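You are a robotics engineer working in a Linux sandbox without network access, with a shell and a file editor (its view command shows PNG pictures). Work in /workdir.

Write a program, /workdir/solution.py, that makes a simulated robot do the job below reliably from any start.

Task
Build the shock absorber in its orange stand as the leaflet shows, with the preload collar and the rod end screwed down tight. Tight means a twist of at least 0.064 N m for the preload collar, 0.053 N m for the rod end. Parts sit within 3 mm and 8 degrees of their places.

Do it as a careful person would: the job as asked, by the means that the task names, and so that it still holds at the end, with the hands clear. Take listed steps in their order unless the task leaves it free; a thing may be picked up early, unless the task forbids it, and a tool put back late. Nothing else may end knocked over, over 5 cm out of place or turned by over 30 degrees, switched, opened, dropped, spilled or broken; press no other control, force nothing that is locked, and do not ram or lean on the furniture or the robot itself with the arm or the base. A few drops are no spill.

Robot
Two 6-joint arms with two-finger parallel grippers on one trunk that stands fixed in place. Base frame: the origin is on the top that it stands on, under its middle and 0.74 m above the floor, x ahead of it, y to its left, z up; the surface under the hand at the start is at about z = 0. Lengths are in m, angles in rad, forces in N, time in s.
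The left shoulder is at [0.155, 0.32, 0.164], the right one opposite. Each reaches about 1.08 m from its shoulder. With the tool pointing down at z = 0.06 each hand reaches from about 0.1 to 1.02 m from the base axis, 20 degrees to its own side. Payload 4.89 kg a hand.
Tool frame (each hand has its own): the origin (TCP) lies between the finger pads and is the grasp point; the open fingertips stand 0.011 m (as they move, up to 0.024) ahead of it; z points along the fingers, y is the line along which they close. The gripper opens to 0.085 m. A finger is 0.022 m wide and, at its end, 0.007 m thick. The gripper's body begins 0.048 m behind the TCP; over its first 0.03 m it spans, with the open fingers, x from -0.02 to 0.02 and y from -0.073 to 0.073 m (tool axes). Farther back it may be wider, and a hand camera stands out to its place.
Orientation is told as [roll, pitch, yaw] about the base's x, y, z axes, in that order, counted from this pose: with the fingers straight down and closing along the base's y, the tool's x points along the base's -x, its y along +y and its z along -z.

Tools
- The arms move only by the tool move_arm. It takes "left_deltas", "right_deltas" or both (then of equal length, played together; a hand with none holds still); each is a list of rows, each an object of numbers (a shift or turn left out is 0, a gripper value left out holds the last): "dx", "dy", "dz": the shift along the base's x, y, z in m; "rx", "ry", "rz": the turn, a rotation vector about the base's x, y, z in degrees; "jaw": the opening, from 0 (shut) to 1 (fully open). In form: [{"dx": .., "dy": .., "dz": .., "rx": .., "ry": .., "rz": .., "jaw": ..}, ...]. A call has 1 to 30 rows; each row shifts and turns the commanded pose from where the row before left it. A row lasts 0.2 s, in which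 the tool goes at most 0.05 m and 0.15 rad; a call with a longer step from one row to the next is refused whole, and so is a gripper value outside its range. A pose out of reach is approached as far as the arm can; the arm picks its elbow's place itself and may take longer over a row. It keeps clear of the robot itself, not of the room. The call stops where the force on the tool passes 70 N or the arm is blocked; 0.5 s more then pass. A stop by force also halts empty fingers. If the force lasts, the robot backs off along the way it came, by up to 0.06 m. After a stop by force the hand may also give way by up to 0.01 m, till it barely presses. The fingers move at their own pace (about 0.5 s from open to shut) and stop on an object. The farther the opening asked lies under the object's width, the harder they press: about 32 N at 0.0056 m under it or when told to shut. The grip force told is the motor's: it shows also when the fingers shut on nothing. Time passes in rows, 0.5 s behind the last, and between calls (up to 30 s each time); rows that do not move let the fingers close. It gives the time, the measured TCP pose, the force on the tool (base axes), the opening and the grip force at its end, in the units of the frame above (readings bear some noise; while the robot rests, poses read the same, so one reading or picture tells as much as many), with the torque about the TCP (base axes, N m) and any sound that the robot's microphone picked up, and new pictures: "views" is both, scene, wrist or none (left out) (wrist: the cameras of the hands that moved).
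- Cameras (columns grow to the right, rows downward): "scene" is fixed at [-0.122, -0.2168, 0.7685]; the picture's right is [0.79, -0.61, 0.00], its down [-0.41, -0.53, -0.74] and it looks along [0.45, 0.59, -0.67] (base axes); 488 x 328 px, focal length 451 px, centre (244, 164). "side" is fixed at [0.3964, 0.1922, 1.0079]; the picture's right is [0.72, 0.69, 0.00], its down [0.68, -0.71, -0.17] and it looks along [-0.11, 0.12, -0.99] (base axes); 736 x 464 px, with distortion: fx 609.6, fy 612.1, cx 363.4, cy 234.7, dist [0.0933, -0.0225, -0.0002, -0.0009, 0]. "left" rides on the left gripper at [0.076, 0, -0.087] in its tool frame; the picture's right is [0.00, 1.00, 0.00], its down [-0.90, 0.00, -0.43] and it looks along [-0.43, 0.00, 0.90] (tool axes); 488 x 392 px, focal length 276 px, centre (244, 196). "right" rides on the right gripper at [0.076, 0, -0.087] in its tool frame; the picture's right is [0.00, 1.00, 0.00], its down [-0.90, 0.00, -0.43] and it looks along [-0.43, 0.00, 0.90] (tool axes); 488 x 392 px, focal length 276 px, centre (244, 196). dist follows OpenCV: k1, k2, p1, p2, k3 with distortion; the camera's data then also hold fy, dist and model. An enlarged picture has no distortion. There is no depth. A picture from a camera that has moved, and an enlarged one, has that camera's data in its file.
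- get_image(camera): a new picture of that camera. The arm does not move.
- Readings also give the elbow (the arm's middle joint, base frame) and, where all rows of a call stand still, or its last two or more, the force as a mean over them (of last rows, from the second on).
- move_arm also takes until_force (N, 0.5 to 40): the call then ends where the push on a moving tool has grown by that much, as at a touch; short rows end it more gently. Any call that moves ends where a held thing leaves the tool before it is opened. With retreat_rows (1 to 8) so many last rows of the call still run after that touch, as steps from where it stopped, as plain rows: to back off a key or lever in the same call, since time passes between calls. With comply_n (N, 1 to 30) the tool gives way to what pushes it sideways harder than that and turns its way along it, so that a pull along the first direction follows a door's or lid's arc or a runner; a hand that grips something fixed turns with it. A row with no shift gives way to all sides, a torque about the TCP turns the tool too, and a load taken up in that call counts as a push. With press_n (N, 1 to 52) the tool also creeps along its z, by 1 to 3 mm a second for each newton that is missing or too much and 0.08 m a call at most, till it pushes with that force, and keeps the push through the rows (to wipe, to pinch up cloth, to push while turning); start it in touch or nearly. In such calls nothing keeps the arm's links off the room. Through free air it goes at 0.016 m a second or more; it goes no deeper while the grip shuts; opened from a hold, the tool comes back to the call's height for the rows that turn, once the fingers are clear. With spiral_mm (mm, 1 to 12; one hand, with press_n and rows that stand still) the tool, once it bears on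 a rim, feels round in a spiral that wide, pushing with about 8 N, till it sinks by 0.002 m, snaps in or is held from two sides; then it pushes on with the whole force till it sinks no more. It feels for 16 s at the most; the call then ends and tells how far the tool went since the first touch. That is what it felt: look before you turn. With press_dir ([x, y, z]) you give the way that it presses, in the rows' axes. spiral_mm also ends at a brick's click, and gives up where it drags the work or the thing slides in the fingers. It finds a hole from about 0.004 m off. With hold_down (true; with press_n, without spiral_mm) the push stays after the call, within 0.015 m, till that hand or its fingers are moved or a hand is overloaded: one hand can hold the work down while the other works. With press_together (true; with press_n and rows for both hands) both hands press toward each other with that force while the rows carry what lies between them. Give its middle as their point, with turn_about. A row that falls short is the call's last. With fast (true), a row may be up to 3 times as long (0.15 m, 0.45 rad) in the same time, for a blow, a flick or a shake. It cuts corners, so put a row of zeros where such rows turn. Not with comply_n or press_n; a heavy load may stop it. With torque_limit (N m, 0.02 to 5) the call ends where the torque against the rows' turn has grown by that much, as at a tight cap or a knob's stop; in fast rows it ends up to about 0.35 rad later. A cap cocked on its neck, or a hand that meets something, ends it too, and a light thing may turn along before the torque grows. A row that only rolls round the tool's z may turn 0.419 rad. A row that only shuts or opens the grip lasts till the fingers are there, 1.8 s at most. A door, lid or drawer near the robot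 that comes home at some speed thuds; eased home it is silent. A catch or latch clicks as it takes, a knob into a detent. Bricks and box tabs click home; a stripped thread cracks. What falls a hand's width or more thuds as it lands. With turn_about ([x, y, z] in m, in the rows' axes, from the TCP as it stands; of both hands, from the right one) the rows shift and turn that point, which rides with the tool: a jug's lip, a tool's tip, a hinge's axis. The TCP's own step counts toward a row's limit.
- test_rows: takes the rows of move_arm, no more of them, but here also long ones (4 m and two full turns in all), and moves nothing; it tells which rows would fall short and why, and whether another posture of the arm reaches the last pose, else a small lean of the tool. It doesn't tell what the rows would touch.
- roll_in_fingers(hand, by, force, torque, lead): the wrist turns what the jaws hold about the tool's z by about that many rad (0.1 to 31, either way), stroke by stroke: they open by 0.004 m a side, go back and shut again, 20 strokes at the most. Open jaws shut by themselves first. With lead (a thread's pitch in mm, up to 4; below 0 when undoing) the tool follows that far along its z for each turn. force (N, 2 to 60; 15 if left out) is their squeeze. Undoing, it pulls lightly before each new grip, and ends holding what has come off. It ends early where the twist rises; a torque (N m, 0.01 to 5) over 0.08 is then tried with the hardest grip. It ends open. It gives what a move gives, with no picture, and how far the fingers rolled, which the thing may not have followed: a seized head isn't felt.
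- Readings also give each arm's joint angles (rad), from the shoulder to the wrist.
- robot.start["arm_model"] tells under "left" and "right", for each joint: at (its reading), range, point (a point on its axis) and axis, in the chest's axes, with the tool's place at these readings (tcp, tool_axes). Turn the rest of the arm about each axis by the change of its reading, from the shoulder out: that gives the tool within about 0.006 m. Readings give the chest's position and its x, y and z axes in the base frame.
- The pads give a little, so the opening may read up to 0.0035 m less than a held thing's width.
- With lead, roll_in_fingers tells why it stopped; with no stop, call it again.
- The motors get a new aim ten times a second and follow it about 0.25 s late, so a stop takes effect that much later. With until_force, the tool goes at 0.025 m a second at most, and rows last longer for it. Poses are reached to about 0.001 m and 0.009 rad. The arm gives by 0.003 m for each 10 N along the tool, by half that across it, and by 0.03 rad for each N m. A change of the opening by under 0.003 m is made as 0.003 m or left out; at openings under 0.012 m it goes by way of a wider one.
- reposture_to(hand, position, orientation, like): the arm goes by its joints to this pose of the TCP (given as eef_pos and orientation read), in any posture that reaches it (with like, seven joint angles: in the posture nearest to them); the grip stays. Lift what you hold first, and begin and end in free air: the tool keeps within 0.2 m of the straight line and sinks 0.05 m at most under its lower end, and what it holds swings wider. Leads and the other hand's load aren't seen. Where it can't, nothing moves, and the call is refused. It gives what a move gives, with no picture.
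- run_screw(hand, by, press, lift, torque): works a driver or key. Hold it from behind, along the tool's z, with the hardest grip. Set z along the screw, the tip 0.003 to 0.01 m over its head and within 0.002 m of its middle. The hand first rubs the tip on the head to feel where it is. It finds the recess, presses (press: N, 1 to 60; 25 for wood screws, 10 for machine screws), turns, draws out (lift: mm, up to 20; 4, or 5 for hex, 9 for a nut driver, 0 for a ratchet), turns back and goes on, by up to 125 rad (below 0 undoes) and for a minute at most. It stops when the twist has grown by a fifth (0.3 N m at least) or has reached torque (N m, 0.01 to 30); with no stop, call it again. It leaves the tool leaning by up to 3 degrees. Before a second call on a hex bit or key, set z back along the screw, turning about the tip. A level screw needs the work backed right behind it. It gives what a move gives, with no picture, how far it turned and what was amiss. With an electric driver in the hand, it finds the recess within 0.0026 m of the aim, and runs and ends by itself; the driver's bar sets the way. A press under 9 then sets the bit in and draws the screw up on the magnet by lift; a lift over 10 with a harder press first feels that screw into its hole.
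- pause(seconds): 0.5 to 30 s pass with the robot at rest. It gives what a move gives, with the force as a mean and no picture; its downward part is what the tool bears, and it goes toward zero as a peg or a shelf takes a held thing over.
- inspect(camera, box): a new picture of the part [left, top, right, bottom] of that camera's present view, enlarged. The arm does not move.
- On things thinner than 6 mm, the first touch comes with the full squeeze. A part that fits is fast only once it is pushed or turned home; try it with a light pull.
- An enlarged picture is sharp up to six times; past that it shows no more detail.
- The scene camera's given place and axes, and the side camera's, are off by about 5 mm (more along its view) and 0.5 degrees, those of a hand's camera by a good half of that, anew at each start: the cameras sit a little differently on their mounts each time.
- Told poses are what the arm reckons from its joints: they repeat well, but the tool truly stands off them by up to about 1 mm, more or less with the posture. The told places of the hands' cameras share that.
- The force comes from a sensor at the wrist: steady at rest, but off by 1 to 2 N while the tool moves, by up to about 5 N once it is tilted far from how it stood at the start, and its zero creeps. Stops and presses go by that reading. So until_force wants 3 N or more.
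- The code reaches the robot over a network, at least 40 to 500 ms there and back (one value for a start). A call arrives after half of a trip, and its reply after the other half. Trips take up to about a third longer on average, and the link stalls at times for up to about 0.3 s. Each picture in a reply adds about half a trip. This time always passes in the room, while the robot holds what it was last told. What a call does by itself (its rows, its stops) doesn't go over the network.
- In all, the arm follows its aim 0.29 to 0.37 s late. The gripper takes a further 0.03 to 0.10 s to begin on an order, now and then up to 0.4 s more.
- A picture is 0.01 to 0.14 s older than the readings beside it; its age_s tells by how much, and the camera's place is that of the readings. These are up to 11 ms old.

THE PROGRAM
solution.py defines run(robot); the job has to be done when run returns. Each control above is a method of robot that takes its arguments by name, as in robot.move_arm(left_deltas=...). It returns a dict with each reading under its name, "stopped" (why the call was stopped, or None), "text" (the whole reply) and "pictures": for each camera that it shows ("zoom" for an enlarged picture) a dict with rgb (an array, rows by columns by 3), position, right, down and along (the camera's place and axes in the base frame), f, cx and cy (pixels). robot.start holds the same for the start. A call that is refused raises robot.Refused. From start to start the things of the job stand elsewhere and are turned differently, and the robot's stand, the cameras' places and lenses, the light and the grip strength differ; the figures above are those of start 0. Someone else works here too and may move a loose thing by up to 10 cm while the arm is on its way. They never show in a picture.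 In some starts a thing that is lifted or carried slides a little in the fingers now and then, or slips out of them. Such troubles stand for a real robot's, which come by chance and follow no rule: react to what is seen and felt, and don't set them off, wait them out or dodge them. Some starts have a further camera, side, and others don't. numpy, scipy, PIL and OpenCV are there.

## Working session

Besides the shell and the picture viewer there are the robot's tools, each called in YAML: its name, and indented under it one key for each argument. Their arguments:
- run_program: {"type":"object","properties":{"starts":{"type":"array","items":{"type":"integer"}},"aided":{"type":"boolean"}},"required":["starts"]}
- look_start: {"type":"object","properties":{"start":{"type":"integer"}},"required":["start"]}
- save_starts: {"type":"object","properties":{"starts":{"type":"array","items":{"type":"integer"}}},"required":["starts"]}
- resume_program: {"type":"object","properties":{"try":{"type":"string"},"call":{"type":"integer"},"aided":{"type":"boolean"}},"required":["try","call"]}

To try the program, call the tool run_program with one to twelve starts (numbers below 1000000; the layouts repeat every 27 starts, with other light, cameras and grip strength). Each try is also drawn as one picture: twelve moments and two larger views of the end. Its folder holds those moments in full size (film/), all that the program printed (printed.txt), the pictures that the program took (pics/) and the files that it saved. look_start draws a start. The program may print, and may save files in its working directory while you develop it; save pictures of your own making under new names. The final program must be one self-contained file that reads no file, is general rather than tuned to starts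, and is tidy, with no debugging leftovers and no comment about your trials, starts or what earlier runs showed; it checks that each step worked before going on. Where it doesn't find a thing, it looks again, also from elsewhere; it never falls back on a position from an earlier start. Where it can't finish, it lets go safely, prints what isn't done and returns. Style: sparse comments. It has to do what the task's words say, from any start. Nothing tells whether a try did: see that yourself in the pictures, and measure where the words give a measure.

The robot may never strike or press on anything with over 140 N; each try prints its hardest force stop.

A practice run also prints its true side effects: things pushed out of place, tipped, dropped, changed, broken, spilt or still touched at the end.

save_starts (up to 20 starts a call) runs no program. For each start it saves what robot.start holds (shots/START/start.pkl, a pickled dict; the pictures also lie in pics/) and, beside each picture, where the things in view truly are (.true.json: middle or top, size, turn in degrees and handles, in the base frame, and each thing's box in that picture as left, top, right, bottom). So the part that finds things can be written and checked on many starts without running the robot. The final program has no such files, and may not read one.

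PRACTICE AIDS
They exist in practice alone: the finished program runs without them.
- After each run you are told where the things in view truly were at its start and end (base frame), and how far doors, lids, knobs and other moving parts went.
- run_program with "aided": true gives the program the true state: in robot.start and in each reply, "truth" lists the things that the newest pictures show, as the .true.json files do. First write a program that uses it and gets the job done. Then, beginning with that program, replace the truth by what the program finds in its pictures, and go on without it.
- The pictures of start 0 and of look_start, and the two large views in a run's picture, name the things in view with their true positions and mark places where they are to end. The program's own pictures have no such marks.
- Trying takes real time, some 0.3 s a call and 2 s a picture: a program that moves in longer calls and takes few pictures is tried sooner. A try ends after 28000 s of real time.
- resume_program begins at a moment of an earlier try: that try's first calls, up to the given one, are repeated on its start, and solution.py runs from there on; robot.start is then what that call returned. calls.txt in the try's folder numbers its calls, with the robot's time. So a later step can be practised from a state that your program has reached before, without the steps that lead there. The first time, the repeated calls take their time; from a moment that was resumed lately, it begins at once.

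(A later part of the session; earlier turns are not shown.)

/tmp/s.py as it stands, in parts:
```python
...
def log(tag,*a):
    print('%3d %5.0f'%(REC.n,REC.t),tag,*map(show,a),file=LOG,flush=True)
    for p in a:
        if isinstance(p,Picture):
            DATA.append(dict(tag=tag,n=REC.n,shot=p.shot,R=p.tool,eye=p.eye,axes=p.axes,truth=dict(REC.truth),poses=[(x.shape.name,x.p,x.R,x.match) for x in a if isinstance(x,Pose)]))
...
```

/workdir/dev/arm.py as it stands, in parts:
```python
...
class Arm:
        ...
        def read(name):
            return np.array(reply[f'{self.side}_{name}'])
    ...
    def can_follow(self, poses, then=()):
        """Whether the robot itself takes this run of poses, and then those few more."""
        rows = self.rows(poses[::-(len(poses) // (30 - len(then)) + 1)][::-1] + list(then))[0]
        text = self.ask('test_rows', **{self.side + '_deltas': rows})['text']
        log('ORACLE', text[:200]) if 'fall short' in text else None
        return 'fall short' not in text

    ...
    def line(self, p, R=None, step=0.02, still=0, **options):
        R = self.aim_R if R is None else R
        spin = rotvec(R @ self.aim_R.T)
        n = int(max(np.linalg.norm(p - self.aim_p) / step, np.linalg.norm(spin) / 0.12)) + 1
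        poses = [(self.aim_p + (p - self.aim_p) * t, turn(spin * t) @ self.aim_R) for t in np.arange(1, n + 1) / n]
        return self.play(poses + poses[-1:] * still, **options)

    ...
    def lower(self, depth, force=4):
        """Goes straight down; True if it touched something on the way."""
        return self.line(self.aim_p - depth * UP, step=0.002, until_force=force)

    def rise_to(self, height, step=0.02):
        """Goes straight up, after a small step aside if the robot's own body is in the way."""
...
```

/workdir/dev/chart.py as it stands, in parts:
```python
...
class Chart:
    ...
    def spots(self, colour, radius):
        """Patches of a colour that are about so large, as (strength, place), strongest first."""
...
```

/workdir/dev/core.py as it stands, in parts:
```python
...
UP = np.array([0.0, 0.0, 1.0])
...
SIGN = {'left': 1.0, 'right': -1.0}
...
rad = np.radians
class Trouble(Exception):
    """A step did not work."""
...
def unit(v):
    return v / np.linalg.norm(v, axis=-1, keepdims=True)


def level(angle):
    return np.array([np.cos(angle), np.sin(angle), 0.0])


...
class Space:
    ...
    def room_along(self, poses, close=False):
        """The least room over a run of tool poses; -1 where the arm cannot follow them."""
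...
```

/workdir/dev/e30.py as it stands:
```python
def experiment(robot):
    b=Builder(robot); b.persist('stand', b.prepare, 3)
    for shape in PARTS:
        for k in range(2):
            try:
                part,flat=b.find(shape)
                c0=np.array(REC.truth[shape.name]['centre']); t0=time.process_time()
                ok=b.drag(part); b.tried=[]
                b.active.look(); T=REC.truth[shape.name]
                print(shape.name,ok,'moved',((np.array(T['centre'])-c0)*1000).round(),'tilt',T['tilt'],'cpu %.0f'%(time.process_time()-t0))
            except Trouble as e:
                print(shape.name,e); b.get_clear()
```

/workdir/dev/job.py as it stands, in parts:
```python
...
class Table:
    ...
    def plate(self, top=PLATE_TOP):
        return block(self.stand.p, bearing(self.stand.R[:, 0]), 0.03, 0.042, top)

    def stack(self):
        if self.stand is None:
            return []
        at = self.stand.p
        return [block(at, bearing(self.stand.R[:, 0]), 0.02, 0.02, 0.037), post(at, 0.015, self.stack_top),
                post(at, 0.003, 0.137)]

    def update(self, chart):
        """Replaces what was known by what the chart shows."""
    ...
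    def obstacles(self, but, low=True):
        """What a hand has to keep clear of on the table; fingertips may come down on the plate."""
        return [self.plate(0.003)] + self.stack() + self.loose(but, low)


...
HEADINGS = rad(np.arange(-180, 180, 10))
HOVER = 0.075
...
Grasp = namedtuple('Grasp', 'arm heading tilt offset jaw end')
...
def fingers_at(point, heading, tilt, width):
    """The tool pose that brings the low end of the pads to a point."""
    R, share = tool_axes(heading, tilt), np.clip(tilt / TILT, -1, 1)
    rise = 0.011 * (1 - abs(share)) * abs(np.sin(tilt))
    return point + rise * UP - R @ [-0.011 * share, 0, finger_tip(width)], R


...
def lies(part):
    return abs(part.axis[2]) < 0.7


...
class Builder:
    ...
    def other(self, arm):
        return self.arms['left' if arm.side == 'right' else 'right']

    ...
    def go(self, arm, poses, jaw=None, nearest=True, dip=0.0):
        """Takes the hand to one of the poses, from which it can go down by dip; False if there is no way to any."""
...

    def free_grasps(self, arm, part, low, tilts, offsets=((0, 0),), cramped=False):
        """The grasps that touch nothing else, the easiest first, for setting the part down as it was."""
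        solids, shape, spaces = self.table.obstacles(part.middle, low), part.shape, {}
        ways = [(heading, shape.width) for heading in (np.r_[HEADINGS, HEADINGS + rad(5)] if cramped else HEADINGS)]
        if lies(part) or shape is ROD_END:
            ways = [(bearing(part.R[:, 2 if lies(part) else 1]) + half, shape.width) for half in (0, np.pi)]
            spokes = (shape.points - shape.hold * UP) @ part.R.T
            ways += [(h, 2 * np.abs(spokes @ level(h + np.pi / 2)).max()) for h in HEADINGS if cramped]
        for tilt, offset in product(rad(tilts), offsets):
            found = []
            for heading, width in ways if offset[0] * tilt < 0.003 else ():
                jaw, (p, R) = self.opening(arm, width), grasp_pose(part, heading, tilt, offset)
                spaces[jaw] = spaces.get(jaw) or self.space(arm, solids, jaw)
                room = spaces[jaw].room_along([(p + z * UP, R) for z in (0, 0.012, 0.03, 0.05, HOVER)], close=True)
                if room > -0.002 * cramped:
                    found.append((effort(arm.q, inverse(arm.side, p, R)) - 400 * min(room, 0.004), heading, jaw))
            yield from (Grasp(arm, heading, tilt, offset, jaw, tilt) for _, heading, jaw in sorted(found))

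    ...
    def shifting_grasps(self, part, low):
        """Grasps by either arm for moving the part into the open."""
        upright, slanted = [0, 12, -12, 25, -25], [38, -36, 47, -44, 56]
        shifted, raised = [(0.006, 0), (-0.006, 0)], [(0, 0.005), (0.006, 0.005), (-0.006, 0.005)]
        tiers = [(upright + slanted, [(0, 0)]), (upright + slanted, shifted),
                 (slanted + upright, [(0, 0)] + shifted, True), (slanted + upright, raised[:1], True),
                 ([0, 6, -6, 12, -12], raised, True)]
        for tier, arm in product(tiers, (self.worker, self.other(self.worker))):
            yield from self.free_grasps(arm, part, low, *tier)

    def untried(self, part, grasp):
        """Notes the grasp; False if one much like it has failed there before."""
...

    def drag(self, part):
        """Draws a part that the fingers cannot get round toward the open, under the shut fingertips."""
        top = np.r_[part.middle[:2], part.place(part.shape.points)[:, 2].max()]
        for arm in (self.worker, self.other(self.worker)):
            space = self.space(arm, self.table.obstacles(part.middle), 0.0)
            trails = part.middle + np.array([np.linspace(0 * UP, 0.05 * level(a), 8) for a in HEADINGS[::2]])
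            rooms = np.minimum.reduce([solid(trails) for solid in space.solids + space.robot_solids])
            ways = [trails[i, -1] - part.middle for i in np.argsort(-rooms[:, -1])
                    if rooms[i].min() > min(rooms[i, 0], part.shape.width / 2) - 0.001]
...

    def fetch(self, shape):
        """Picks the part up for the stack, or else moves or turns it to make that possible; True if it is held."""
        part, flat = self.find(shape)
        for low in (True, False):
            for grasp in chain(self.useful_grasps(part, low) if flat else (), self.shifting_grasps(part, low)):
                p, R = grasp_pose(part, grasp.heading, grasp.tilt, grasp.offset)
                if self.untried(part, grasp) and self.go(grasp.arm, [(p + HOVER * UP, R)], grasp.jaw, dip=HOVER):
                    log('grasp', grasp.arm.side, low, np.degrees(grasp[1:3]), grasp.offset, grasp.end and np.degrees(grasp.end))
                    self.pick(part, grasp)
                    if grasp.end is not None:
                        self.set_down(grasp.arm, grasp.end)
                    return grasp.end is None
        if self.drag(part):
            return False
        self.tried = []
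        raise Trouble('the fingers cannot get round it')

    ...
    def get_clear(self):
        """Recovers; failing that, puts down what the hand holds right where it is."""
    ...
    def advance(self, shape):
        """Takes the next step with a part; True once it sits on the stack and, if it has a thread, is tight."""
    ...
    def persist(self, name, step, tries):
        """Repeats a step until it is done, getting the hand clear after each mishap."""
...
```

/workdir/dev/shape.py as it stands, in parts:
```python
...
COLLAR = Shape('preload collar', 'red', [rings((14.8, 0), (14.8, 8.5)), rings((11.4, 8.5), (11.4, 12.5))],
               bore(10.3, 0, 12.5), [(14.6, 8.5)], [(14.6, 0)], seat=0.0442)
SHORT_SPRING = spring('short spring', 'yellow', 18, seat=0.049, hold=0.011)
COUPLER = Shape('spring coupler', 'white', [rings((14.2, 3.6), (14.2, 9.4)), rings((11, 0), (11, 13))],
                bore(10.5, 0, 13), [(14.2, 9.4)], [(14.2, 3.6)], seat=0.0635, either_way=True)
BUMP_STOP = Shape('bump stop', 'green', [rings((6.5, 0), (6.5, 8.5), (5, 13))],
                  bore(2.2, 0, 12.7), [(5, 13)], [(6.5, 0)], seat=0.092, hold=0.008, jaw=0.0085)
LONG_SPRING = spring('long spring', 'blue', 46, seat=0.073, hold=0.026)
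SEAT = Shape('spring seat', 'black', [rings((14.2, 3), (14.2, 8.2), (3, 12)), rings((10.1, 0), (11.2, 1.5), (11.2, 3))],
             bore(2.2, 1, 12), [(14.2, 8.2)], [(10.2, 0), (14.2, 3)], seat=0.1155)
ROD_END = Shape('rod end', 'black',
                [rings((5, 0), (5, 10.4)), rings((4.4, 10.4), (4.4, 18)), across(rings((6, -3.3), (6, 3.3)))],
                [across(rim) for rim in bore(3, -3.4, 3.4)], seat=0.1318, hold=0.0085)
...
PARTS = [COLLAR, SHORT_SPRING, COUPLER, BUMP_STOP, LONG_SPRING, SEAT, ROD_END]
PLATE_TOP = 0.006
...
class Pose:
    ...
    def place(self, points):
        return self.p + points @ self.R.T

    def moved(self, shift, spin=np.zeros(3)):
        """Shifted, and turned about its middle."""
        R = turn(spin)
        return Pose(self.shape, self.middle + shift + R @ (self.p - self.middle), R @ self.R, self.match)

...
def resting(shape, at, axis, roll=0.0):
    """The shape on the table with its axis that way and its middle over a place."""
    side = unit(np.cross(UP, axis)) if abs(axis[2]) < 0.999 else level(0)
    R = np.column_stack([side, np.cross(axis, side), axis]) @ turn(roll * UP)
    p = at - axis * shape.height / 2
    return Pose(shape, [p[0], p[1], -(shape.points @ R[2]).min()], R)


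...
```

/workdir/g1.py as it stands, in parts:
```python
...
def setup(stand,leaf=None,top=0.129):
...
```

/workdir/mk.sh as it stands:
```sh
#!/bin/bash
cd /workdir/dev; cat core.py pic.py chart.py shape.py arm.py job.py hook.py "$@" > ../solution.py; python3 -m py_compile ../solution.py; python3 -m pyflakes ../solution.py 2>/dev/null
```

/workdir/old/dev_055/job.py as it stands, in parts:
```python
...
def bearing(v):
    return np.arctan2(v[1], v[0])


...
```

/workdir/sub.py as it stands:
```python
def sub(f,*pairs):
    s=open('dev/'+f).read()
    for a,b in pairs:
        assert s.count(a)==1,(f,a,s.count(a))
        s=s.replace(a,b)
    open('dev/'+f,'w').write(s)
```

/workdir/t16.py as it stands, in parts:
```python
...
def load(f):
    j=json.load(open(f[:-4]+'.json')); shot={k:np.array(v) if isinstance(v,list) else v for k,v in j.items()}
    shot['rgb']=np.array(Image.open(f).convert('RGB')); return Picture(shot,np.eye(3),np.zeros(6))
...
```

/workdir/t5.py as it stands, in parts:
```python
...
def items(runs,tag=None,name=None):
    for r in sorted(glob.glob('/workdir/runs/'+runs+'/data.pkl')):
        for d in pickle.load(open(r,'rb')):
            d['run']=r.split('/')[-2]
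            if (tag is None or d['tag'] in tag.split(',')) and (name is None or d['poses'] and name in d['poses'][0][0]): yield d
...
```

run_program:
  starts: [159,164]
  aided: true

```text
start 159: the program ran to its end; ended at 436 s after 322 calls; force stops 0; side effects: none; picture: runs/070_start159/film.png
truly, at the start (base frame, m): short spring middle [0.215, 0.121, 0.009], turned 94.0 degrees; spring coupler middle [0.098, 0.244, 0.007], turned -52.0 degrees; bump stop middle [0.164, 0.285, 0.007], turned -145.0 degrees; long spring middle [0.171, 0.202, 0.023], turned 77.0 degrees; spring seat middle [0.177, 0.333, 0.006], turned 69.0 degrees; preload collar middle [0.306, 0.434, 0.006], turned -103.0 degrees; rod end middle [0.209, 0.259, 0.005], turned 27.0 degrees; leaflet middle [0.553, 0.359, 0.133], turned -83.0 degrees; shock body middle [0.25, 0.32, 0.075], turned -90.0 degrees; peg stand middle [0.31, 0.13, 0.009], turned -90.0 degrees; gearbox cover middle [0.325, -0.128, 0.016], turned -87.0 degrees; bearing rack middle [0.205, -0.13, 0.009], turned -90.0 degrees
truly, at the end (base frame, m): short spring middle [0.21, 0.105, 0.009], turned 95.0 degrees; spring coupler middle [0.089, 0.243, 0.007], turned -52.0 degrees; bump stop middle [0.151, 0.288, 0.007], turned -105.0 degrees; long spring middle [0.171, 0.203, 0.023], turned 76.0 degrees; spring seat middle [0.177, 0.333, 0.006], turned 69.0 degrees; preload collar middle [0.306, 0.434, 0.006], turned -103.0 degrees; rod end middle [0.209, 0.259, 0.005], turned 27.0 degrees; shock body middle [0.25, 0.32, 0.075], turned -90.0 degrees; peg stand middle [0.31, 0.13, 0.009], turned -90.0 degrees; leaflet middle [0.553, 0.359, 0.133], turned -83.0 degrees; bearing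 rack middle [0.205, -0.13, 0.009], turned -90.0 degrees; gearbox cover middle [0.325, -0.128, 0.016], turned -87.0 degrees
preload collar True moved [0. 0. 0.] tilt 0 cpu 0
preload collar True moved [0. 0. 0.] tilt 0 cpu 0
short spring True moved [-7. -7.  0.] tilt 0 cpu 0
short spring True moved [ 2. -9.  0.] tilt 0 cpu 0
spring coupler True moved [-9.  0.  0.] tilt 0 cpu 0
spring coupler True moved [ 0. -1.  0.] tilt 0 cpu 0
bump stop True moved [0. 0. 0.] tilt 0 cpu 0
bump stop True moved [-13.   3.   0.] tilt 90 cpu 0
long spring True moved [0. 0. 0.] tilt 0 cpu 0
long spring True moved [0. 1. 0.] tilt 0 cpu 0
spring seat False moved [0. 0. 0.] tilt 0 cpu 3
spring seat False moved [0. 0. 0.] tilt 0 cpu 4
rod end True moved [0. 0. 0.] tilt 95 cpu 1
rod end True moved [0. 0. 0.] tilt 95 cpu 0
calls 322 t 436.1 cpu 46

start 164: the program ran to its end; ended at 463 s after 295 calls; force stops 0; side effects: none; picture: runs/070_start164/film.png
truly, at the start (base frame, m): short spring middle [0.412, -0.295, 0.009], turned -180.0 degrees; spring coupler middle [0.21, -0.1, 0.007], turned 160.0 degrees; bump stop middle [0.243, -0.208, 0.007], turned 27.0 degrees; long spring middle [0.261, 0.084, 0.023], turned 160.0 degrees; spring seat middle [0.094, -0.065, 0.006], turned 105.0 degrees; preload collar middle [0.358, -0.157, 0.006], turned -23.0 degrees; rod end middle [0.306, -0.282, 0.005], turned -32.0 degrees; leaflet middle [0.595, -0.08, 0.133], turned -98.0 degrees; shock body middle [0.3, -0.13, 0.075], turned -90.0 degrees; leaflet middle [0.619, -0.82, 0.133], turned -90.0 degrees; gearbox cover middle [0.375, -0.578, 0.016], turned -87.0 degrees; peg stand middle [0.36, -0.32, 0.009], turned -90.0 degrees; skate bearing middle [0.276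, -0.622, 0.017], turned -90.0 degrees; skate bearing middle [0.276, -0.58, 0.017], turned -90.0 degrees; skate bearing middle [0.276, -0.538, 0.017], turned -90.0 degrees; bearing rack middle [0.255, -0.58, 0.009], turned -90.0 degrees
truly, at the end (base frame, m): short spring middle [0.421, -0.312, 0.009], turned -178.0 degrees; spring coupler middle [0.204, -0.107, 0.007], turned 160.0 degrees; bump stop middle [0.242, -0.209, 0.007], turned 27.0 degrees; long spring middle [0.261, 0.085, 0.023], turned 159.0 degrees; spring seat middle [0.096, -0.08, 0.006], turned 105.0 degrees; preload collar middle [0.358, -0.159, 0.006], turned -21.0 degrees; rod end middle [0.306, -0.282, 0.005], turned -32.0 degrees; peg stand middle [0.36, -0.32, 0.009], turned -90.0 degrees; shock body middle [0.3, -0.13, 0.075], turned -90.0 degrees; skate bearing middle [0.276, -0.538, 0.017], turned -90.0 degrees; skate bearing middle [0.234, -0.538, 0.017], turned -90.0 degrees; skate bearing middle [0.276, -0.58, 0.017], turned -90.0 degrees; skate bearing middle [0.234, -0.58, 0.017], turned -90.0 degrees; bearing rack middle [0.255, -0.58, 0.009], turned -90.0 degrees; gearbox cover middle [0.375, -0.578, 0.016], turned -87.0 degrees; skate bearing middle [0.276, -0.622, 0.017], turned -90.0 degrees
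preload collar True moved [ 1. -1.  0.] tilt 0 cpu 0
preload collar True moved [-1. -1.  0.] tilt 0 cpu 0
short spring True moved [ 2. -4.  0.] tilt 0 cpu 0
short spring True moved [  7. -13.   0.] tilt 0 cpu 0
spring coupler True moved [-5. -5.  0.] tilt 0 cpu 0
spring coupler True moved [-1. -2.  0.] tilt 0 cpu 0
bump stop True moved [0. 0. 0.] tilt 0 cpu 0
bump stop True moved [-1. -1.  0.] tilt 0 cpu 0
long spring True moved [0. 0. 0.] tilt 0 cpu 0
long spring True moved [0. 1. 0.] tilt 0 cpu 0
spring seat True moved [  2. -13.   0.] tilt 0 cpu 0
spring seat True moved [ 0. -2.  0.] tilt 0 cpu 0
rod end True moved [0. 0. 0.] tilt 95 cpu 0
rod end True moved [0. 0. 0.] tilt 95 cpu 0
calls 295 t 462.3 cpu 35
```

```bash
cd /workdir && grep -E "drag|STOP" runs/070_start159/log.txt | cut -c1-150 | head -45
```

```text
 47    57 drag right [-0.0087  0.0492  0.    ] [100.  38.] 0.007000000000000006 <preload collar [305.5 433.1   6.2] ax [0. 0. 1.] m 0.67 err [-0.5 -0.
 50    62 dragging False [-0.0002  0.     -0.0049] [-1.1  1.2 -2.3]
 50    62 dragged [-0.0002  0.     -0.0049] [-1.1  1.2 -2.3]
 62    77 drag right [-0.0087  0.0492  0.    ] [100.  38.] 0.007000000000000006 <preload collar [305.4 433.3   6.2] ax [0. 0. 1.] m 0.66 err [-0.6 -0.
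 65    82 dragging False [-0.0005  0.0001 -0.0049] [-1.2  1.1 -2.5]
 65    82 dragged [-0.0005  0.0001 -0.0049] [-1.2  1.1 -2.5]
 77    97 drag right [-0.025  -0.0433  0.    ] [-180.    0.] 0.007000000000000006 <short spring [214.4 120.2   9. ] ax [0. 0. 1.] m 0.68 err [-0.6 -0.
 80   102 dragging True [ 0.0001  0.0004 -0.    ] [-0.1 -0.4  0.7]
 81   105 dragged [-0.0253 -0.0434 -0.0006] [ 0.1 -0.1 -0.7]
 97   120 drag right [ 0.0087 -0.0492  0.    ] [-180.    0.] 0.007000000000000006 <short spring [208.2 113.5   9. ] ax [0. 0. 1.] m 0.81 err [ 0.2 -0.
100   125 dragging True [-0.0002  0.0006 -0.0004] [ 0.  -0.2  0.3]
101   127 dragged [ 0.0086 -0.0487 -0.0001] [-0.3  0.1 -0.6]
113   139 drag right [-0.05  0.    0.  ] [-180.    0.] 0.007000000000000006 <spring coupler [ 97.4 243.5   6.5] ax [0. 0. 1.] m 0.75 err [-0.6 -0.5 -0
116   144 dragging True [-0.0002 -0.0001  0.0006] [-0.1  0.   0.1]
117   147 dragged [-0.05   -0.0006  0.0002] [ 0.1  0.1 -0.2]
133   164 drag right [-0.0383 -0.0321  0.    ] [-180.    0.] 0.007000000000000006 <spring coupler [ 88.7 243.5   6.5] ax [0. 0. 1.] m 0.72 err [-0.3 -
136   169 dragging True [ 0.0003 -0.0003  0.0006] [ 0.1 -0.2  0.6]
137   171 dragged [-0.0376 -0.0321  0.0005] [ 0.   0.4 -0.1]
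149   183 drag right [-0.047  -0.0171  0.    ] [-180.    0.] 0.007000000000000006 <bump stop [163.8 285.    6.5] ax [0. 0. 1.] m 0.82 err [-0.2  0.  -
152   188 dragging True [-0.      0.0001  0.0007] [ 0.1 -0.5  0.7]
153   191 dragged [-0.0471 -0.0171  0.0009] [-0.2 -0.1 -0.5]
172   211 drag right [-0.047   0.0171  0.    ] [-100.    0.] 0.002811308821571684 <bump stop [162.8 284.6   6.5] ax [0. 0. 1.] m 0.77 err [-1.2 -0.4 -
175   216 dragging True [0.0002 0.0007 0.0005] [-0.5 -0.3  0.7]
176   218 dragged [-0.0462  0.0173  0.0006] [ 0.1 -0.4 -0.5]
188   233 drag right [-0.0383 -0.0321  0.    ] [-180.    0.] 0.007000000000000006 <long spring [170.8 202.3  23. ] ax [0. 0. 1.] m 0.85 err [-0.2  0.3
191   238 dragging True [-0.0002  0.0008  0.0003] [-0.4 -0.2 -0.2]
192   241 dragged [-0.0389 -0.0319  0.0001] [-0.2  0.3 -0.3]
208   255 drag right [-0.0383 -0.0321  0.    ] [-180.    0.] 0.007000000000000006 <long spring [170.7 202.1  23. ] ax [0. 0. 1.] m 0.80 err [-0.3  0.1
211   260 dragging True [-0.0001 -0.0004  0.0004] [-0.5 -0.2 -0.2]
212   262 dragged [-0.0389 -0.0322  0.0001] [-0.2  0.  -0.5]
291   396 drag right [ 0.047  -0.0171  0.    ] [160.  50.] 0.0002931730552987073 <rod end [208.4 259.1   4.8] ax [ 0.45 -0.89 -0.08] m 0.50 err [-0.6 
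294   401 dragging True [-0.0004  0.0004 -0.0015] [ 0.3  0.8 -0.3]
295   404 dragged [ 0.0468 -0.017  -0.0017] [ 0.5  0.8 -1.3]
315   426 drag right [ 0.0383 -0.0321  0.    ] [-160.    0.] 0.007000000000000006 <rod end [207.8 259.5   4.8] ax [ 0.46 -0.88 -0.08] m 0.61 err [-1.2
318   431 dragging True [-0.0004 -0.0002 -0.0002] [-0.5 -0.7  0.5]
319   434 dragged [ 0.0382 -0.0321 -0.0007] [-0.8 -0.4 -0.8]
```

```bash
cd /workdir && cat > g2.py <<'E'
from g1 import *
b=setup((.25,.32))
part=resting(ROD_END,np.array([.213,.339,0]),unit(level(rad(88))+.06*UP),np.pi/2)
top = np.r_[part.middle[:2], part.place(part.shape.points)[:, 2].max()]
arm=b.worker
space = b.space(arm, b.table.obstacles(part.middle), 0.0)
trails = part.middle + np.array([np.linspace(0 * UP, 0.05 * level(a), 8) for a in HEADINGS[::2]])
rooms = np.minimum.reduce([solid(trails) for solid in space.solids + space.robot_solids])
np.set_printoptions(precision=4,suppress=True,linewidth=200)
print(rooms[:, [0,1,-1]].T)
for tilt in (0,10,15,20,25,38,50,-10,-15,-25,-38):
    best=[]
    for h in HEADINGS:
        p,R=fingers_at(top,h,rad(tilt),0)
        r0=space.room_along([(p+z*UP,R) for z in (0,.02,.04,HOVER)],close=True)
        r1=[space.room_along([(p+s*.05*level(a),R) for s in (0,.25,.5,1)]+[(p+.05*level(a)+HOVER*UP,R)],close=True) for a in rad([-90,-110,-130,-150,180,130,90])]
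        best.append((round(r0,4),round(np.degrees(h)),np.array(r1)))
    print(tilt,*sorted(best,key=lambda x:-x[0])[:2],sep='\n    ')
E
python3 g2.py | sed 's/np.float64//'
```

```text
[[ 0.0075  0.0075  0.0075  0.0075  0.0075  0.0075  0.0075  0.0075  0.0075  0.0075  0.0075  0.0075  0.0075  0.0075  0.0075  0.0075  0.0075  0.0075]
 [ 0.0144  0.014   0.0128  0.0109  0.0087  0.0064  0.0044  0.0032  0.0028  0.0028  0.0028  0.0032  0.0044  0.0064  0.0087  0.0109  0.0128  0.014 ]
 [ 0.055   0.0541  0.0454  0.0321  0.0159  0.0028  0.0028 -0.0069 -0.01   -0.001   0.0028  0.0096  0.0205  0.0264  0.0307  0.038   0.0463  0.0478]]
0
    ((-0.0148), -160, array([-0.0225, -0.0225, -0.0225, -0.0169, -0.0148, -0.0148, -0.0169]))
    ((-0.0148), -70, array([-0.0348, -0.0273, -0.0186, -0.0148, -0.0148, -0.0148, -0.0205]))
10
    ((-0.0004), 0, array([-0.0038, -0.0078, -0.0131, -0.0136, -0.0208, -0.0302, -0.0066]))
    ((-0.0013), 10, array([-0.0043, -0.008 , -0.011 , -0.0072, -0.0161, -0.0271, -0.0042]))
15
    ((-0.0014), 10, array([-0.0057, -0.0085, -0.0077, -0.0033, -0.0231, -0.0391, -0.0211]))
    ((-0.0017), 0, array([-0.0047, -0.0083, -0.0088, -0.0079, -0.0309, -0.0444, -0.0252]))
20
    ((-0.0024), 20, array([-0.0038, -0.0024, -0.0024, -0.0024, -0.0166, -0.0407, -0.0279]))
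    ((-0.003), 30, array([-0.003 , -0.003 , -0.003 , -0.003 , -0.012 , -0.0289, -0.0163]))
25
    ((-0.0023), 20, array([-0.0023, -0.0023, -0.0023, -0.0023, -0.0161, -0.046 , -0.0386]))
    ((-0.003), 30, array([-0.003 , -0.003 , -0.003 , -0.003 , -0.0134, -0.0305, -0.0226]))
38
    ((-0.0021), 30, array([-0.0021, -0.0021, -0.0021, -0.0021, -0.0145, -0.0266, -0.0247]))
    ((-0.0022), 20, array([-0.0022, -0.0022, -0.0022, -0.0022, -0.0213, -0.0444, -0.046 ]))
50
    ((-0.0004), 50, array([-0.0308, -0.0319, -0.0336, -0.027 , -0.007 , -0.0175, -0.013 ]))
    ((-0.0079), 40, array([-0.0226, -0.0279, -0.0251, -0.015 , -0.0137, -0.0271, -0.0258]))
-10
    ((-0.0075), -150, array([-0.0148, -0.0134, -0.0099, -0.0075, -0.0077, -0.0183, -0.0142]))
    ((-0.0091), 100, array([-0.0314, -0.0264, -0.0155, -0.0091, -0.0192, -0.0124, -0.0091]))
-15
    ((-0.0056), -150, array([-0.0113, -0.008 , -0.0056, -0.0056, -0.0101, -0.0247, -0.0082]))
    ((-0.0063), 90, array([-0.0346, -0.0262, -0.0185, -0.0113, -0.0201, -0.018 , -0.0089]))
-25
    ((-0.0023), -160, array([-0.0023, -0.0023, -0.0023, -0.0023, -0.0161, -0.046 , -0.0386]))
    ((-0.003), -150, array([-0.003 , -0.003 , -0.003 , -0.003 , -0.0134, -0.0305, -0.0226]))
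-38
    ((-0.0021), -150, array([-0.0021, -0.0021, -0.0021, -0.0021, -0.0145, -0.0266, -0.0247]))
    ((-0.0022), -160, array([-0.0022, -0.0022, -0.0022, -0.0022, -0.0213, -0.0444, -0.046 ]))
```

```bash
cd /workdir && python3 - <<'E'
import re
s=open('dev/job.py').read()
a=s.index("    def drag(self, part):"); b=s.index("    def fetch(self, shape):")
s=s[:a]+'''    def drags(self, part):
        """Ways to draw the part into the open under the shut fingertips: the arm, its pose on the part, the shift."""
        top = np.r_[part.middle[:2], part.place(part.shape.points)[:, 2].max()]
        trails = np.array([np.linspace(0 * UP, 0.05 * level(a), 8) for a in HEADINGS[::2]])
        for least, arm in product((0, -0.003), (self.worker, self.other(self.worker))):
            space = self.space(arm, self.table.obstacles(part.middle), 0.0)
            rooms = np.minimum.reduce([solid(part.middle + trails) for solid in space.solids + space.robot_solids])
            free = rooms.min(1) > min(rooms[0, 0], part.shape.width / 2) - 0.001
            shifts = trails[free, -1][np.argsort(-rooms[free, -1])[:7]]
            for shift, tilt, heading in product(shifts, rad([0, 38, -38, 50, 10, 20, -20]), HEADINGS):
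                p, R = fingers_at(top, heading, tilt, 0)
                way = [HOVER * UP, 0.04 * UP, 0.02 * UP, 0 * UP, shift / 4, shift / 2, shift, shift + HOVER * UP]
                poses = [(p + step, R) for step in way]
                if space.room_along(poses, close=True) > least:
                    if self.untried(part, Grasp(arm, heading, tilt, None, 0.0, None)):
                        yield arm, poses, shift

    def drag(self, part):
        """Moves a part that the fingers cannot get round; False if there is no way to."""
        for arm, poses, shift in self.drags(part):
            if self.go(arm, poses[:1], 0.0, dip=HOVER) and arm.can_follow(poses):
                log('drag', arm.side, shift, np.degrees([bearing(arm.R[:, 0]), np.arcsin(arm.R[2, 0])]), part)
                touched = arm.lower(HOVER + 0.005)
                if arm.p[2] > poses[3][0][2] + 0.004:
                    raise Trouble('the fingers came down on something')
                arm.line(arm.p - 0.0015 * touched * UP)
                log('dragging', touched, arm.p - poses[3][0], arm.force)
                arm.line(arm.aim_p + shift, step=0.005, until_force=12)
                log('dragged', arm.p - poses[3][0], arm.force)
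                self.table.spots[part.shape] = [(1.0, part.middle * [1, 1, 0] + shift)]
                arm.rise_to(arm.aim_p[2] + HOVER, 0.01)
                return True
        return False

'''+s[b:]
open('dev/job.py','w').write(s)
E
./mk.sh e30.py; cat > g2.py <<'E'
from g1 import *
b=setup((.25,.32))
part=resting(ROD_END,np.array([.213,.339,0]),unit(level(rad(88))+.06*UP),np.pi/2)
t0=time.time()
for arm,poses,shift in b.drags(part): print(arm.side,shift.round(3),np.degrees(bearing(poses[0][1][:,0])).round(),np.degrees(np.arcsin(poses[0][1][2,0])).round(),round(time.time()-t0,1))
E
python3 g2.py
```

```text
right [-0.047 -0.017  0.   ] 30.0 38.0 6.1
right [-0.047 -0.017  0.   ] -150.0 -38.0 6.1
right [-0.047 -0.017  0.   ] 20.0 10.0 6.3
right [-0.047 -0.017  0.   ] 20.0 20.0 6.4
right [-0.047 -0.017  0.   ] -160.0 -20.0 6.5
```

run_program:
  starts: [159,164]
  aided: true

```text
start 159: the program ran to its end; ended at 585 s after 370 calls; force stops 0; side effects: none; picture: runs/071_start159/film.png
truly, at the start (base frame, m): short spring middle [0.215, 0.121, 0.009], turned 94.0 degrees; spring coupler middle [0.098, 0.244, 0.007], turned -52.0 degrees; bump stop middle [0.164, 0.285, 0.007], turned -145.0 degrees; long spring middle [0.171, 0.202, 0.023], turned 77.0 degrees; spring seat middle [0.177, 0.333, 0.006], turned 69.0 degrees; preload collar middle [0.306, 0.434, 0.006], turned -103.0 degrees; rod end middle [0.209, 0.259, 0.005], turned 27.0 degrees; leaflet middle [0.553, 0.359, 0.133], turned -83.0 degrees; shock body middle [0.25, 0.32, 0.075], turned -90.0 degrees; peg stand middle [0.31, 0.13, 0.009], turned -90.0 degrees; gearbox cover middle [0.325, -0.128, 0.016], turned -87.0 degrees; bearing rack middle [0.205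, -0.13, 0.009], turned -90.0 degrees
truly, at the end (base frame, m): short spring middle [0.212, 0.115, 0.009], turned 95.0 degrees; spring coupler middle [0.079, 0.245, 0.007], turned -52.0 degrees; bump stop middle [0.143, 0.281, 0.006], turned -67.0 degrees; long spring middle [0.172, 0.202, 0.023], turned 76.0 degrees; spring seat middle [0.177, 0.333, 0.006], turned 69.0 degrees; preload collar middle [0.281, 0.487, 0.006], turned -123.0 degrees; rod end middle [0.209, 0.259, 0.005], turned 28.0 degrees; shock body middle [0.25, 0.32, 0.075], turned -90.0 degrees; peg stand middle [0.31, 0.13, 0.009], turned -90.0 degrees; leaflet middle [0.553, 0.359, 0.133], turned -83.0 degrees; gearbox cover middle [0.325, -0.128, 0.016], turned -87.0 degrees; bearing rack middle [0.205, -0.13, 0.009], turned -90.0 degrees
preload collar True moved [-8. 33.  0.] tilt 0 cpu 0
preload collar True moved [-17.  20.   0.] tilt 0 cpu 0
short spring True moved [0. 2. 0.] tilt 0 cpu 0
short spring True moved [-3. -8.  0.] tilt 0 cpu 0
spring coupler True moved [-12.   1.   0.] tilt 0 cpu 0
spring coupler True moved [-7.  0.  0.] tilt 0 cpu 0
bump stop True moved [-19.  -7.  -1.] tilt 90 cpu 0
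bump stop True moved [-2.  3.  0.] tilt 90 cpu 0
long spring True moved [0. 0. 0.] tilt 0 cpu 0
long spring True moved [1. 0. 0.] tilt 0 cpu 0
spring seat False moved [0. 0. 0.] tilt 0 cpu 15
spring seat False moved [0. 0. 0.] tilt 0 cpu 15
rod end True moved [0. 0. 0.] tilt 95 cpu 9
rod end True moved [0. 0. 0.] tilt 95 cpu 0
calls 370 t 584.4 cpu 73

start 164: the program ran to its end; ended at 550 s after 291 calls; force stops 0; side effects: none; picture: runs/071_start164/film.png
truly, at the start (base frame, m): short spring middle [0.412, -0.295, 0.009], turned -180.0 degrees; spring coupler middle [0.21, -0.1, 0.007], turned 160.0 degrees; bump stop middle [0.243, -0.208, 0.007], turned 27.0 degrees; long spring middle [0.261, 0.084, 0.023], turned 160.0 degrees; spring seat middle [0.094, -0.065, 0.006], turned 105.0 degrees; preload collar middle [0.358, -0.157, 0.006], turned -23.0 degrees; rod end middle [0.306, -0.282, 0.005], turned -32.0 degrees; leaflet middle [0.595, -0.08, 0.133], turned -98.0 degrees; shock body middle [0.3, -0.13, 0.075], turned -90.0 degrees; leaflet middle [0.619, -0.82, 0.133], turned -90.0 degrees; gearbox cover middle [0.375, -0.578, 0.016], turned -87.0 degrees; peg stand middle [0.36, -0.32, 0.009], turned -90.0 degrees; skate bearing middle [0.276, -0.622, 0.017], turned -90.0 degrees; skate bearing middle [0.276, -0.58, 0.017], turned -90.0 degrees; skate bearing middle [0.276, -0.538, 0.017], turned -90.0 degrees; bearing rack middle [0.255, -0.58, 0.009], turned -90.0 degrees
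truly, at the end (base frame, m): short spring middle [0.219, -0.117, 0.009], turned -20.0 degrees; spring coupler middle [0.184, -0.037, 0.007], turned 154.0 degrees; bump stop middle [0.233, -0.215, 0.007], turned 31.0 degrees; long spring middle [0.289, 0.112, 0.014], turned 149.0 degrees; spring seat middle [0.083, -0.141, 0.006], turned 105.0 degrees; preload collar middle [0.367, -0.153, 0.006], turned -30.0 degrees; rod end middle [0.306, -0.283, 0.005], turned -32.0 degrees; peg stand middle [0.36, -0.32, 0.009], turned -90.0 degrees; shock body middle [0.3, -0.13, 0.075], turned -90.0 degrees; skate bearing middle [0.276, -0.538, 0.017], turned -90.0 degrees; skate bearing middle [0.234, -0.538, 0.017], turned -90.0 degrees; skate bearing middle [0.276, -0.58, 0.017], turned -90.0 degrees; skate bearing middle [0.234, -0.58, 0.017], turned -90.0 degrees; bearing rack middle [0.255, -0.58, 0.009], turned -90.0 degrees; gearbox cover middle [0.375, -0.578, 0.016], turned -87.0 degrees; skate bearing middle [0.276, -0.622, 0.017], turned -90.0 degrees
preload collar True moved [6. 3. 0.] tilt 0 cpu 0
preload collar True moved [3. 1. 0.] tilt 0 cpu 0
short spring True moved [2. 5. 0.] tilt 0 cpu 0
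short spring True moved [-10.  49.  74.] tilt 0 cpu 0
spring coupler True moved [-25.  39.   0.] tilt 0 cpu 13
spring coupler True moved [ 7. 19.  0.] tilt 0 cpu 0
bump stop True moved [-5. -3.  0.] tilt 0 cpu 0
bump stop True moved [-5. -4.  0.] tilt 0 cpu 0
long spring True moved [15. 22. -9.] tilt 90 cpu 0
long spring True moved [13.  6.  0.] tilt 90 cpu 0
spring seat True moved [  6. -44.   0.] tilt 0 cpu 0
spring seat True moved [-17. -32.   0.] tilt 0 cpu 0
rod end True moved [0. 0. 0.] tilt 95 cpu 0
rod end True moved [ 0. -1.  0.] tilt 95 cpu 0
calls 291 t 549.7 cpu 43
```

```bash
cd /workdir && cat > g3.py <<'E'
import os; os.environ['OMP_NUM_THREADS']='1'; os.environ['OPENBLAS_NUM_THREADS']='1'
from g1 import *
import multiprocessing as mp
TOP={COLLAR:.092,SHORT_SPRING:.092,COUPLER:.092,BUMP_STOP:.092,LONG_SPRING:.106,SEAT:.12,ROD_END:.129}
def sample(seed,stand,R=.085):
    rng=np.random.default_rng(seed)
    shape=PARTS[rng.integers(7)]
    b=setup(stand,top=TOP[shape]); plate=b.table.plate()
    blk=b.table.stack()[0]
    while True:
        at=np.r_[np.array(stand)+rng.uniform(-R,R,2),0]
        lying=shape is ROD_END or (shape in (LONG_SPRING,BUMP_STOP) and rng.random()<.7) or (shape is SHORT_SPRING and rng.random()<.3)
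        a=rng.uniform(0,2*np.pi)
        part=resting(shape,at,unit(level(a)-.085*UP*(shape is ROD_END)) if lying else UP*rng.choice([1,1 if shape.either_way or shape is BUMP_STOP else -1]))
        P=part.place(shape.points); flat=True
        if plate(at+.003*UP)<0: part=part.moved(PLATE_TOP*UP); P=part.place(shape.points); flat=False
        elif plate(P*[1,1,0]+.003*UP).min()<0: continue
        if blk(P).min()<0 or blk(part.middle)<0: continue
        return b,part,flat
def one(a):
    seed,stand=a
    b,part,flat=sample(seed,stand)
    g=next(iter(b.shifting_grasps(part,True)),None)
    return seed,stand,part.shape.name,lies(part),flat,part.middle,g and (g.arm.side,round(np.degrees(g.tilt)),g.offset)
if __name__=='__main__':
    jobs=[(s,st) for st in ((.25,.37),(.25,.32),(.25,.22),(.3,.32),(.3,-.13)) for s in range(300)]
    t0=time.time()
    with mp.Pool() as p: out=p.map(one,jobs,8)
    pickle.dump(out,open('cover.pkl','wb')); print(time.time()-t0)
    for st in sorted({o[1] for o in out}):
        bad=[o for o in out if o[1]==st and not o[6]]
        print(st,len(bad),'of 300;',' '.join('%s%s(%d,%d)'%(o[2][:7],'/L'*int(o[3])+'/P'*(not o[4]),*((o[5][:2]-st)*1000)) for o in bad[:30]))
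E
diff dev/job.py old/dev_069/job.py; timeout 560 python3 g3.py
```

```text
73.54430317878723
(0.25, 0.22) 0 of 300; 
(0.25, 0.32) 0 of 300; 
(0.25, 0.37) 0 of 300; 
(0.3, -0.13) 0 of 300; 
(0.3, 0.32) 0 of 300; 
```

```bash
cd /workdir && python3 - <<'E'
import pickle,collections
out=pickle.load(open('cover.pkl','rb'))
print(collections.Counter(o[6] for o in out).most_common(30))
print([ (o[2],(o[5][:2]-o[1]).round(3)) for o in out[:5]])
E
sed -i 's/R=.085/R=.052/' g3.py; timeout 570 python3 g3.py
```

```text
[(('right', 0, (0, 0)), 864), (('left', 0, (0, 0)), 232), (('right', 12, (0, 0)), 102), (('right', -12, (0, 0)), 68), (('right', 38, (0, 0)), 31), (('right', 25, (0, 0)), 28), (('right', -25, (0, 0)), 26), (('left', 25, (0, 0)), 24), (('left', 12, (0, 0)), 22), (('left', -12, (0, 0)), 17), (('left', -25, (0, 0)), 14), (('left', 38, (0, 0)), 8), (('left', 47, (0, 0)), 8), (('right', 0, (0.006, 0)), 7), (('right', 47, (0, 0)), 6), (('right', 0, (-0.006, 0)), 5), (('right', 25, (-0.006, 0)), 5), (('left', 56, (0, 0)), 4), (('right', -12, (-0.006, 0)), 3), (('right', 38, (-0.006, 0)), 3), (('right', 6, (0, 0.005)), 3), (('right', -36, (0, 0)), 3), (('left', 25, (-0.006, 0)), 3), (('right', 12, (-0.006, 0)), 3), (('right', -12, (0.006, 0)), 2), (('right', 56, (0, 0)), 2), (('right', 0, (-0.006, 0.005)), 1), (('right', -44, (0.006, 0)), 1), (('left', 56, (-0.006, 0)), 1), (('right', 47, (-0.006, 0)), 1)]
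[('spring seat', array([-0.039, -0.078])), ('bump stop', array([ 0.077, -0.06 ])), ('spring seat', array([0.017, 0.039])), ('spring seat', array([-0.045,  0.051])), ('spring seat', array([0.002, 0.081]))]
290.4364740848541
(0.25, 0.22) 0 of 300; 
(0.25, 0.32) 1 of 300; bump st/P(-28,-3)
(0.25, 0.37) 4 of 300; rod end/L/P(-2,36) rod end/L/P(-13,30) rod end/L/P(-27,24) bump st/P(-28,-3)
(0.3, -0.13) 0 of 300; 
(0.3, 0.32) 1 of 300; bump st/P(-28,-3)
```

```bash
cd /workdir && python3 - <<'E'
from sub import sub
sub('job.py',
("offsets=((0, 0),), cramped=False):","offsets=((0, 0),), slack=0.0):"),
("HEADINGS + rad(5)] if cramped else HEADINGS)]","HEADINGS + rad(5)] if slack else HEADINGS)]"),
("for h in HEADINGS if cramped]","for h in HEADINGS if slack]"),
("if room > -0.002 * cramped:","if room > -slack:"),
("""                 (slanted + upright, [(0, 0)] + shifted, True), (slanted + upright, raised[:1], True),
                 ([0, 6, -6, 12, -12], raised, True)]
""","""                 (slanted + upright, [(0, 0)] + shifted, 0.002), (slanted + upright, raised[:1], 0.002),
                 ([0, 6, -6, 12, -12], raised, 0.002)]
        tiers += [(upright + slanted, [(0, 0)] + shifted + raised[:1], slack) for slack in (0.0035, 0.005)]
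"""),
('''        """The grasps that touch nothing else, the easiest first, for setting the part down as it was."""
''','''        """The grasps that touch nothing else, the easiest first, for setting the part down as it was.

        slack is how much of the safety margins a cramped place may use up.
        """
'''))
E
cat > dev/e31.py <<'E'
def experiment(robot):
    robot.start=dict(robot.start,pictures={s:robot.get_image(camera=s)['pictures'][s] for s in SIGN})
    robot.start.update({k:v for k,v in robot.last.items() if k!='pictures'})
    b=Builder(robot); b.table.stack_top=0.129
    for s in PARTS[:-1]: del b.table.spots[s]
    globals()['CAP']=SEAT
    b.active=b.arms['right']; b.get_clear()
    b.persist('stand', b.prepare, 3)
    try: b.persist('rod end', lambda: b.advance(ROD_END), 8); print('built')
    except Trouble as e: print(e)
E
./mk.sh e31.py; cat > g2.py <<'E'
from g3 import *
b=setup((.25,.32))
cases=[(b,resting(ROD_END,np.array([.213,.339,0]),unit(level(rad(88))+.06*UP),np.pi/2))]
cases+=[sample(o[0],o[1])[:2] for o in pickle.load(open('cover.pkl','rb')) if not o[6]]
for b,part in cases:
    t0=time.time(); print(part.shape.name,part.middle.round(3),part.axis.round(2))
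    print('   ',[(g.arm.side[0],*np.degrees(g[1:3]).round().tolist(),g.offset) for g in islice(b.shifting_grasps(part,True),7)],round(time.time()-t0))
E
python3 g2.py
```

```text
rod end [0.213 0.339 0.006] [0.03 1.   0.06]
    [('r', 20.0, 25.0, (-0.006, 0)), ('r', -160.0, -25.0, (0.006, 0)), ('r', -160.0, -36.0, (0.006, 0)), ('r', 20.0, 12.0, (-0.006, 0)), ('r', 10.0, 12.0, (0, 0.005)), ('r', 20.0, 25.0, (-0.006, 0)), ('r', -160.0, -25.0, (0.006, 0))] 8
rod end [0.247 0.406 0.011] [ 0.8   0.6  -0.08]
    [('r', -80.0, 12.0, (0, 0.005)), ('r', -70.0, 12.0, (0, 0.005)), ('r', -80.0, 12.0, (0, 0.005)), ('r', -70.0, 12.0, (0, 0.005)), ('r', -90.0, 12.0, (0, 0.005))] 9
rod end [0.236 0.401 0.011] [ 0.96 -0.25 -0.08]
    [('r', -90.0, 12.0, (0, 0)), ('r', -80.0, 12.0, (0, 0.005)), ('r', -90.0, 12.0, (0, 0.005))] 9
rod end [0.223 0.395 0.011] [-0.32 -0.94 -0.08]
    [('r', -100.0, 12.0, (-0.006, 0))] 9
bump stop [0.222 0.366 0.012] [0. 0. 1.]
    [('r', 5.0, 12.0, (-0.006, 0))] 19
bump stop [0.222 0.316 0.012] [0. 0. 1.]
    [('r', 0.0, 12.0, (-0.006, 0)), ('r', 0.0, 12.0, (-0.006, 0)), ('r', 5.0, 12.0, (-0.006, 0)), ('r', -5.0, 12.0, (-0.006, 0))] 22
bump stop [0.272 0.316 0.012] [0. 0. 1.]
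    [('r', 0.0, 12.0, (-0.006, 0)), ('r', 0.0, 12.0, (-0.006, 0)), ('r', 5.0, 12.0, (-0.006, 0)), ('r', -5.0, 12.0, (-0.006, 0)), ('r', -180.0, -25.0, (0.006, 0))] 23
```

resume_program:
  try: "069_start159"
  call: 352
  aided: true

```text
start 159: the program ran to its end; ended at 907 s after 181 calls; force stops 0; side effects: none; picture: runs/072_start159/film.png
truly, at the start (base frame, m): short spring middle [0.215, 0.121, 0.009], turned 94.0 degrees; spring coupler middle [0.098, 0.244, 0.007], turned -52.0 degrees; bump stop middle [0.164, 0.285, 0.007], turned -145.0 degrees; long spring middle [0.171, 0.202, 0.023], turned 77.0 degrees; spring seat middle [0.177, 0.333, 0.006], turned 69.0 degrees; preload collar middle [0.306, 0.434, 0.006], turned -103.0 degrees; rod end middle [0.209, 0.259, 0.005], turned 27.0 degrees; leaflet middle [0.553, 0.359, 0.133], turned -83.0 degrees; shock body middle [0.25, 0.32, 0.075], turned -90.0 degrees; peg stand middle [0.31, 0.13, 0.009], turned -90.0 degrees; gearbox cover middle [0.325, -0.128, 0.016], turned -87.0 degrees; bearing rack middle [0.205, -0.13, 0.009], turned -90.0 degrees
truly, at the end (base frame, m): short spring middle [0.25, 0.32, 0.058], turned 31.0 degrees; spring coupler middle [0.25, 0.32, 0.07], turned -80.0 degrees; bump stop middle [0.25, 0.32, 0.099], turned -116.0 degrees; long spring middle [0.25, 0.32, 0.096], turned 31.0 degrees; spring seat middle [0.25, 0.32, 0.121], turned 32.0 degrees; preload collar middle [0.25, 0.32, 0.046], turned -81.0 degrees; rod end middle [0.25, 0.32, 0.141], turned 90.0 degrees; shock body middle [0.25, 0.32, 0.075], turned -92.0 degrees; peg stand middle [0.31, 0.13, 0.009], turned -90.0 degrees; leaflet middle [0.553, 0.359, 0.133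], turned -83.0 degrees; gearbox cover middle [0.325, -0.128, 0.016], turned -87.0 degrees
built
calls 181 t 906.8 cpu 19
```

```bash
cd /workdir && grep -vE "cap |foot|rod end [0-9]" runs/072_start159/log.txt | cut -c1-170 | head -40
```

```text
  7   560 stand <stand [248.3 320.8   4.2] ax [0. 0. 1.] m 0.65 yaw -0.3 err [-1.7  0.8] tilt 0 OLD>
 19   571 leaflet (array([0.4779, 0.143 , 0.    ]), array([0.4294, 0.5685, 0.    ]))
 19   571 swing right -225.0 90.0 10
 35   591 lens [ 0.0581 -1.0196  1.7677  0.4904 -0.1069  0.2119 -1.0998 -1.2378 -0.0055] [-0.1242  0.046  -0.0294  0.0214  0.144  -0.1563 -0.0772  0.0568  0.0652  0.0053]
 39   596 stand <stand [248.9 320.    3. ] ax [0. 0. 1.] m 0.84 yaw -0.1 err [-1.1  0. ] tilt 0> <rod [249.8 319.8 134.8] ax [0. 0. 1.] m 0.88 err [-0.2 -0.2] tilt 0>
 44   602 identify rod end [0.57 0.77 0.53 0.37 0.49 0.49 0.73 0.38 0.59] [0.64 0.71 0.39 0.37 0.49 0.36 0.6  0.17 0.38]
 44   602 peer <rod end [212.8 339.3   5.8] ax [0.06 1.   0.06] m 0.77 err [-0.2  0.3 -0.2] tilt 86> True 
 48   624 grasp right True [20. 12.] (-0.006, 0) 12.000000000000002
 49   624 hover <rod end [213.2 339.    5.8] ax [0.05 1.   0.06] m 0.73 err [ 0.2 -0.  -0.2] tilt 86> 
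 54   633 grip 0.0276 36.9 [-0.0009  0.0001  0.0017]
 59   645 set down [0.1456 0.2824 0.    ] [120.  12.] [-0.9917 -0.1142  0.0583] 0.0
 69   656 identify rod end [0.55 0.72 0.43] [0.62 0.66 0.29]
 69   656 peer <rod end [144.3 283.4   5.8] ax [-1.   -0.02  0.06] m 0.72 err [-0.7  0.4 -0.2] tilt 86> True 
 71   661 grasp right True [-178.6008    0.    ] (0, 0) 0.0
 72   661 hover <rod end [144.8 282.9   5.8] ax [-1.   -0.03  0.06] m 0.67 err [-0.2 -0.1 -0.2] tilt 86> 
 77   669 grip 0.0099 38.3 [-0.0002  0.0003 -0.0001]
 81   673 set down [0.134  0.2236 0.    ] [-180.    0.] [-0.9982 -0.0037  0.0599] 0.000875689624594285
 90   684 identify rod end [0.52 0.71 0.45] [0.59 0.65 0.31]
 90   684 peer <rod end [133.5 224.1   5.8] ax [-1.    0.01  0.06] m 0.71 err [-1.5  0.1 -0.2] tilt 86> True 
 93   695 grasp right True [359.5796  53.    ] (0, 0) None
 94   695 hover <rod end [134.8 223.8   5.8] ax [-1.   -0.    0.06] m 0.66 err [-0.2 -0.2 -0.2] tilt 86> 
 99   703 grip 0.0099 38.0 [ 0.0003 -0.0001  0.0006]
103   710 rod end heading 0.41000000000000014 237.49624866790836
105   712 held <rod end [249.4 319.9 156.9] ax [0. 0. 1.] m 0.66 err [ 0.4  0.9 -0.1] tilt 0>  <rod end [249.4 319.9 156.8] ax [0. 0. 1.] m 0.66 err [ 0.4  0.9 -0.2] tilt
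109   716 held <rod end [252.7 317.9 148.7] ax [0. 0. 1.] m 0.66 err [ 0.7  0.9 -0.3] tilt 0>  <rod end [252.7 317.9 149.1] ax [0. 0. 1.] m 0.66 err [0.7 0.9 0.1] tilt 0>
115   722 held <rod end [250.  320.  145.7] ax [0. 0. 1.] m 0.66 err [0.  1.  0.7] tilt 0>  <rod end [250.  320.  145.5] ax [0. 0. 1.] m 0.66 err [0.  1.  0.5] tilt 0>
120   729 stack <rod end [249.6 319.7 145.7] ax [0. 0. 1.] m 0.66 err [-0.4 -0.3  0.7] tilt 0>  0.00020443369657097143
181   907 stack <rod end [249.8 319.8 141.4] ax [0. 0. 1.] m 0.65 err [-0.2 -0.2  0.4] tilt 0>  -0.004002223119268317
```

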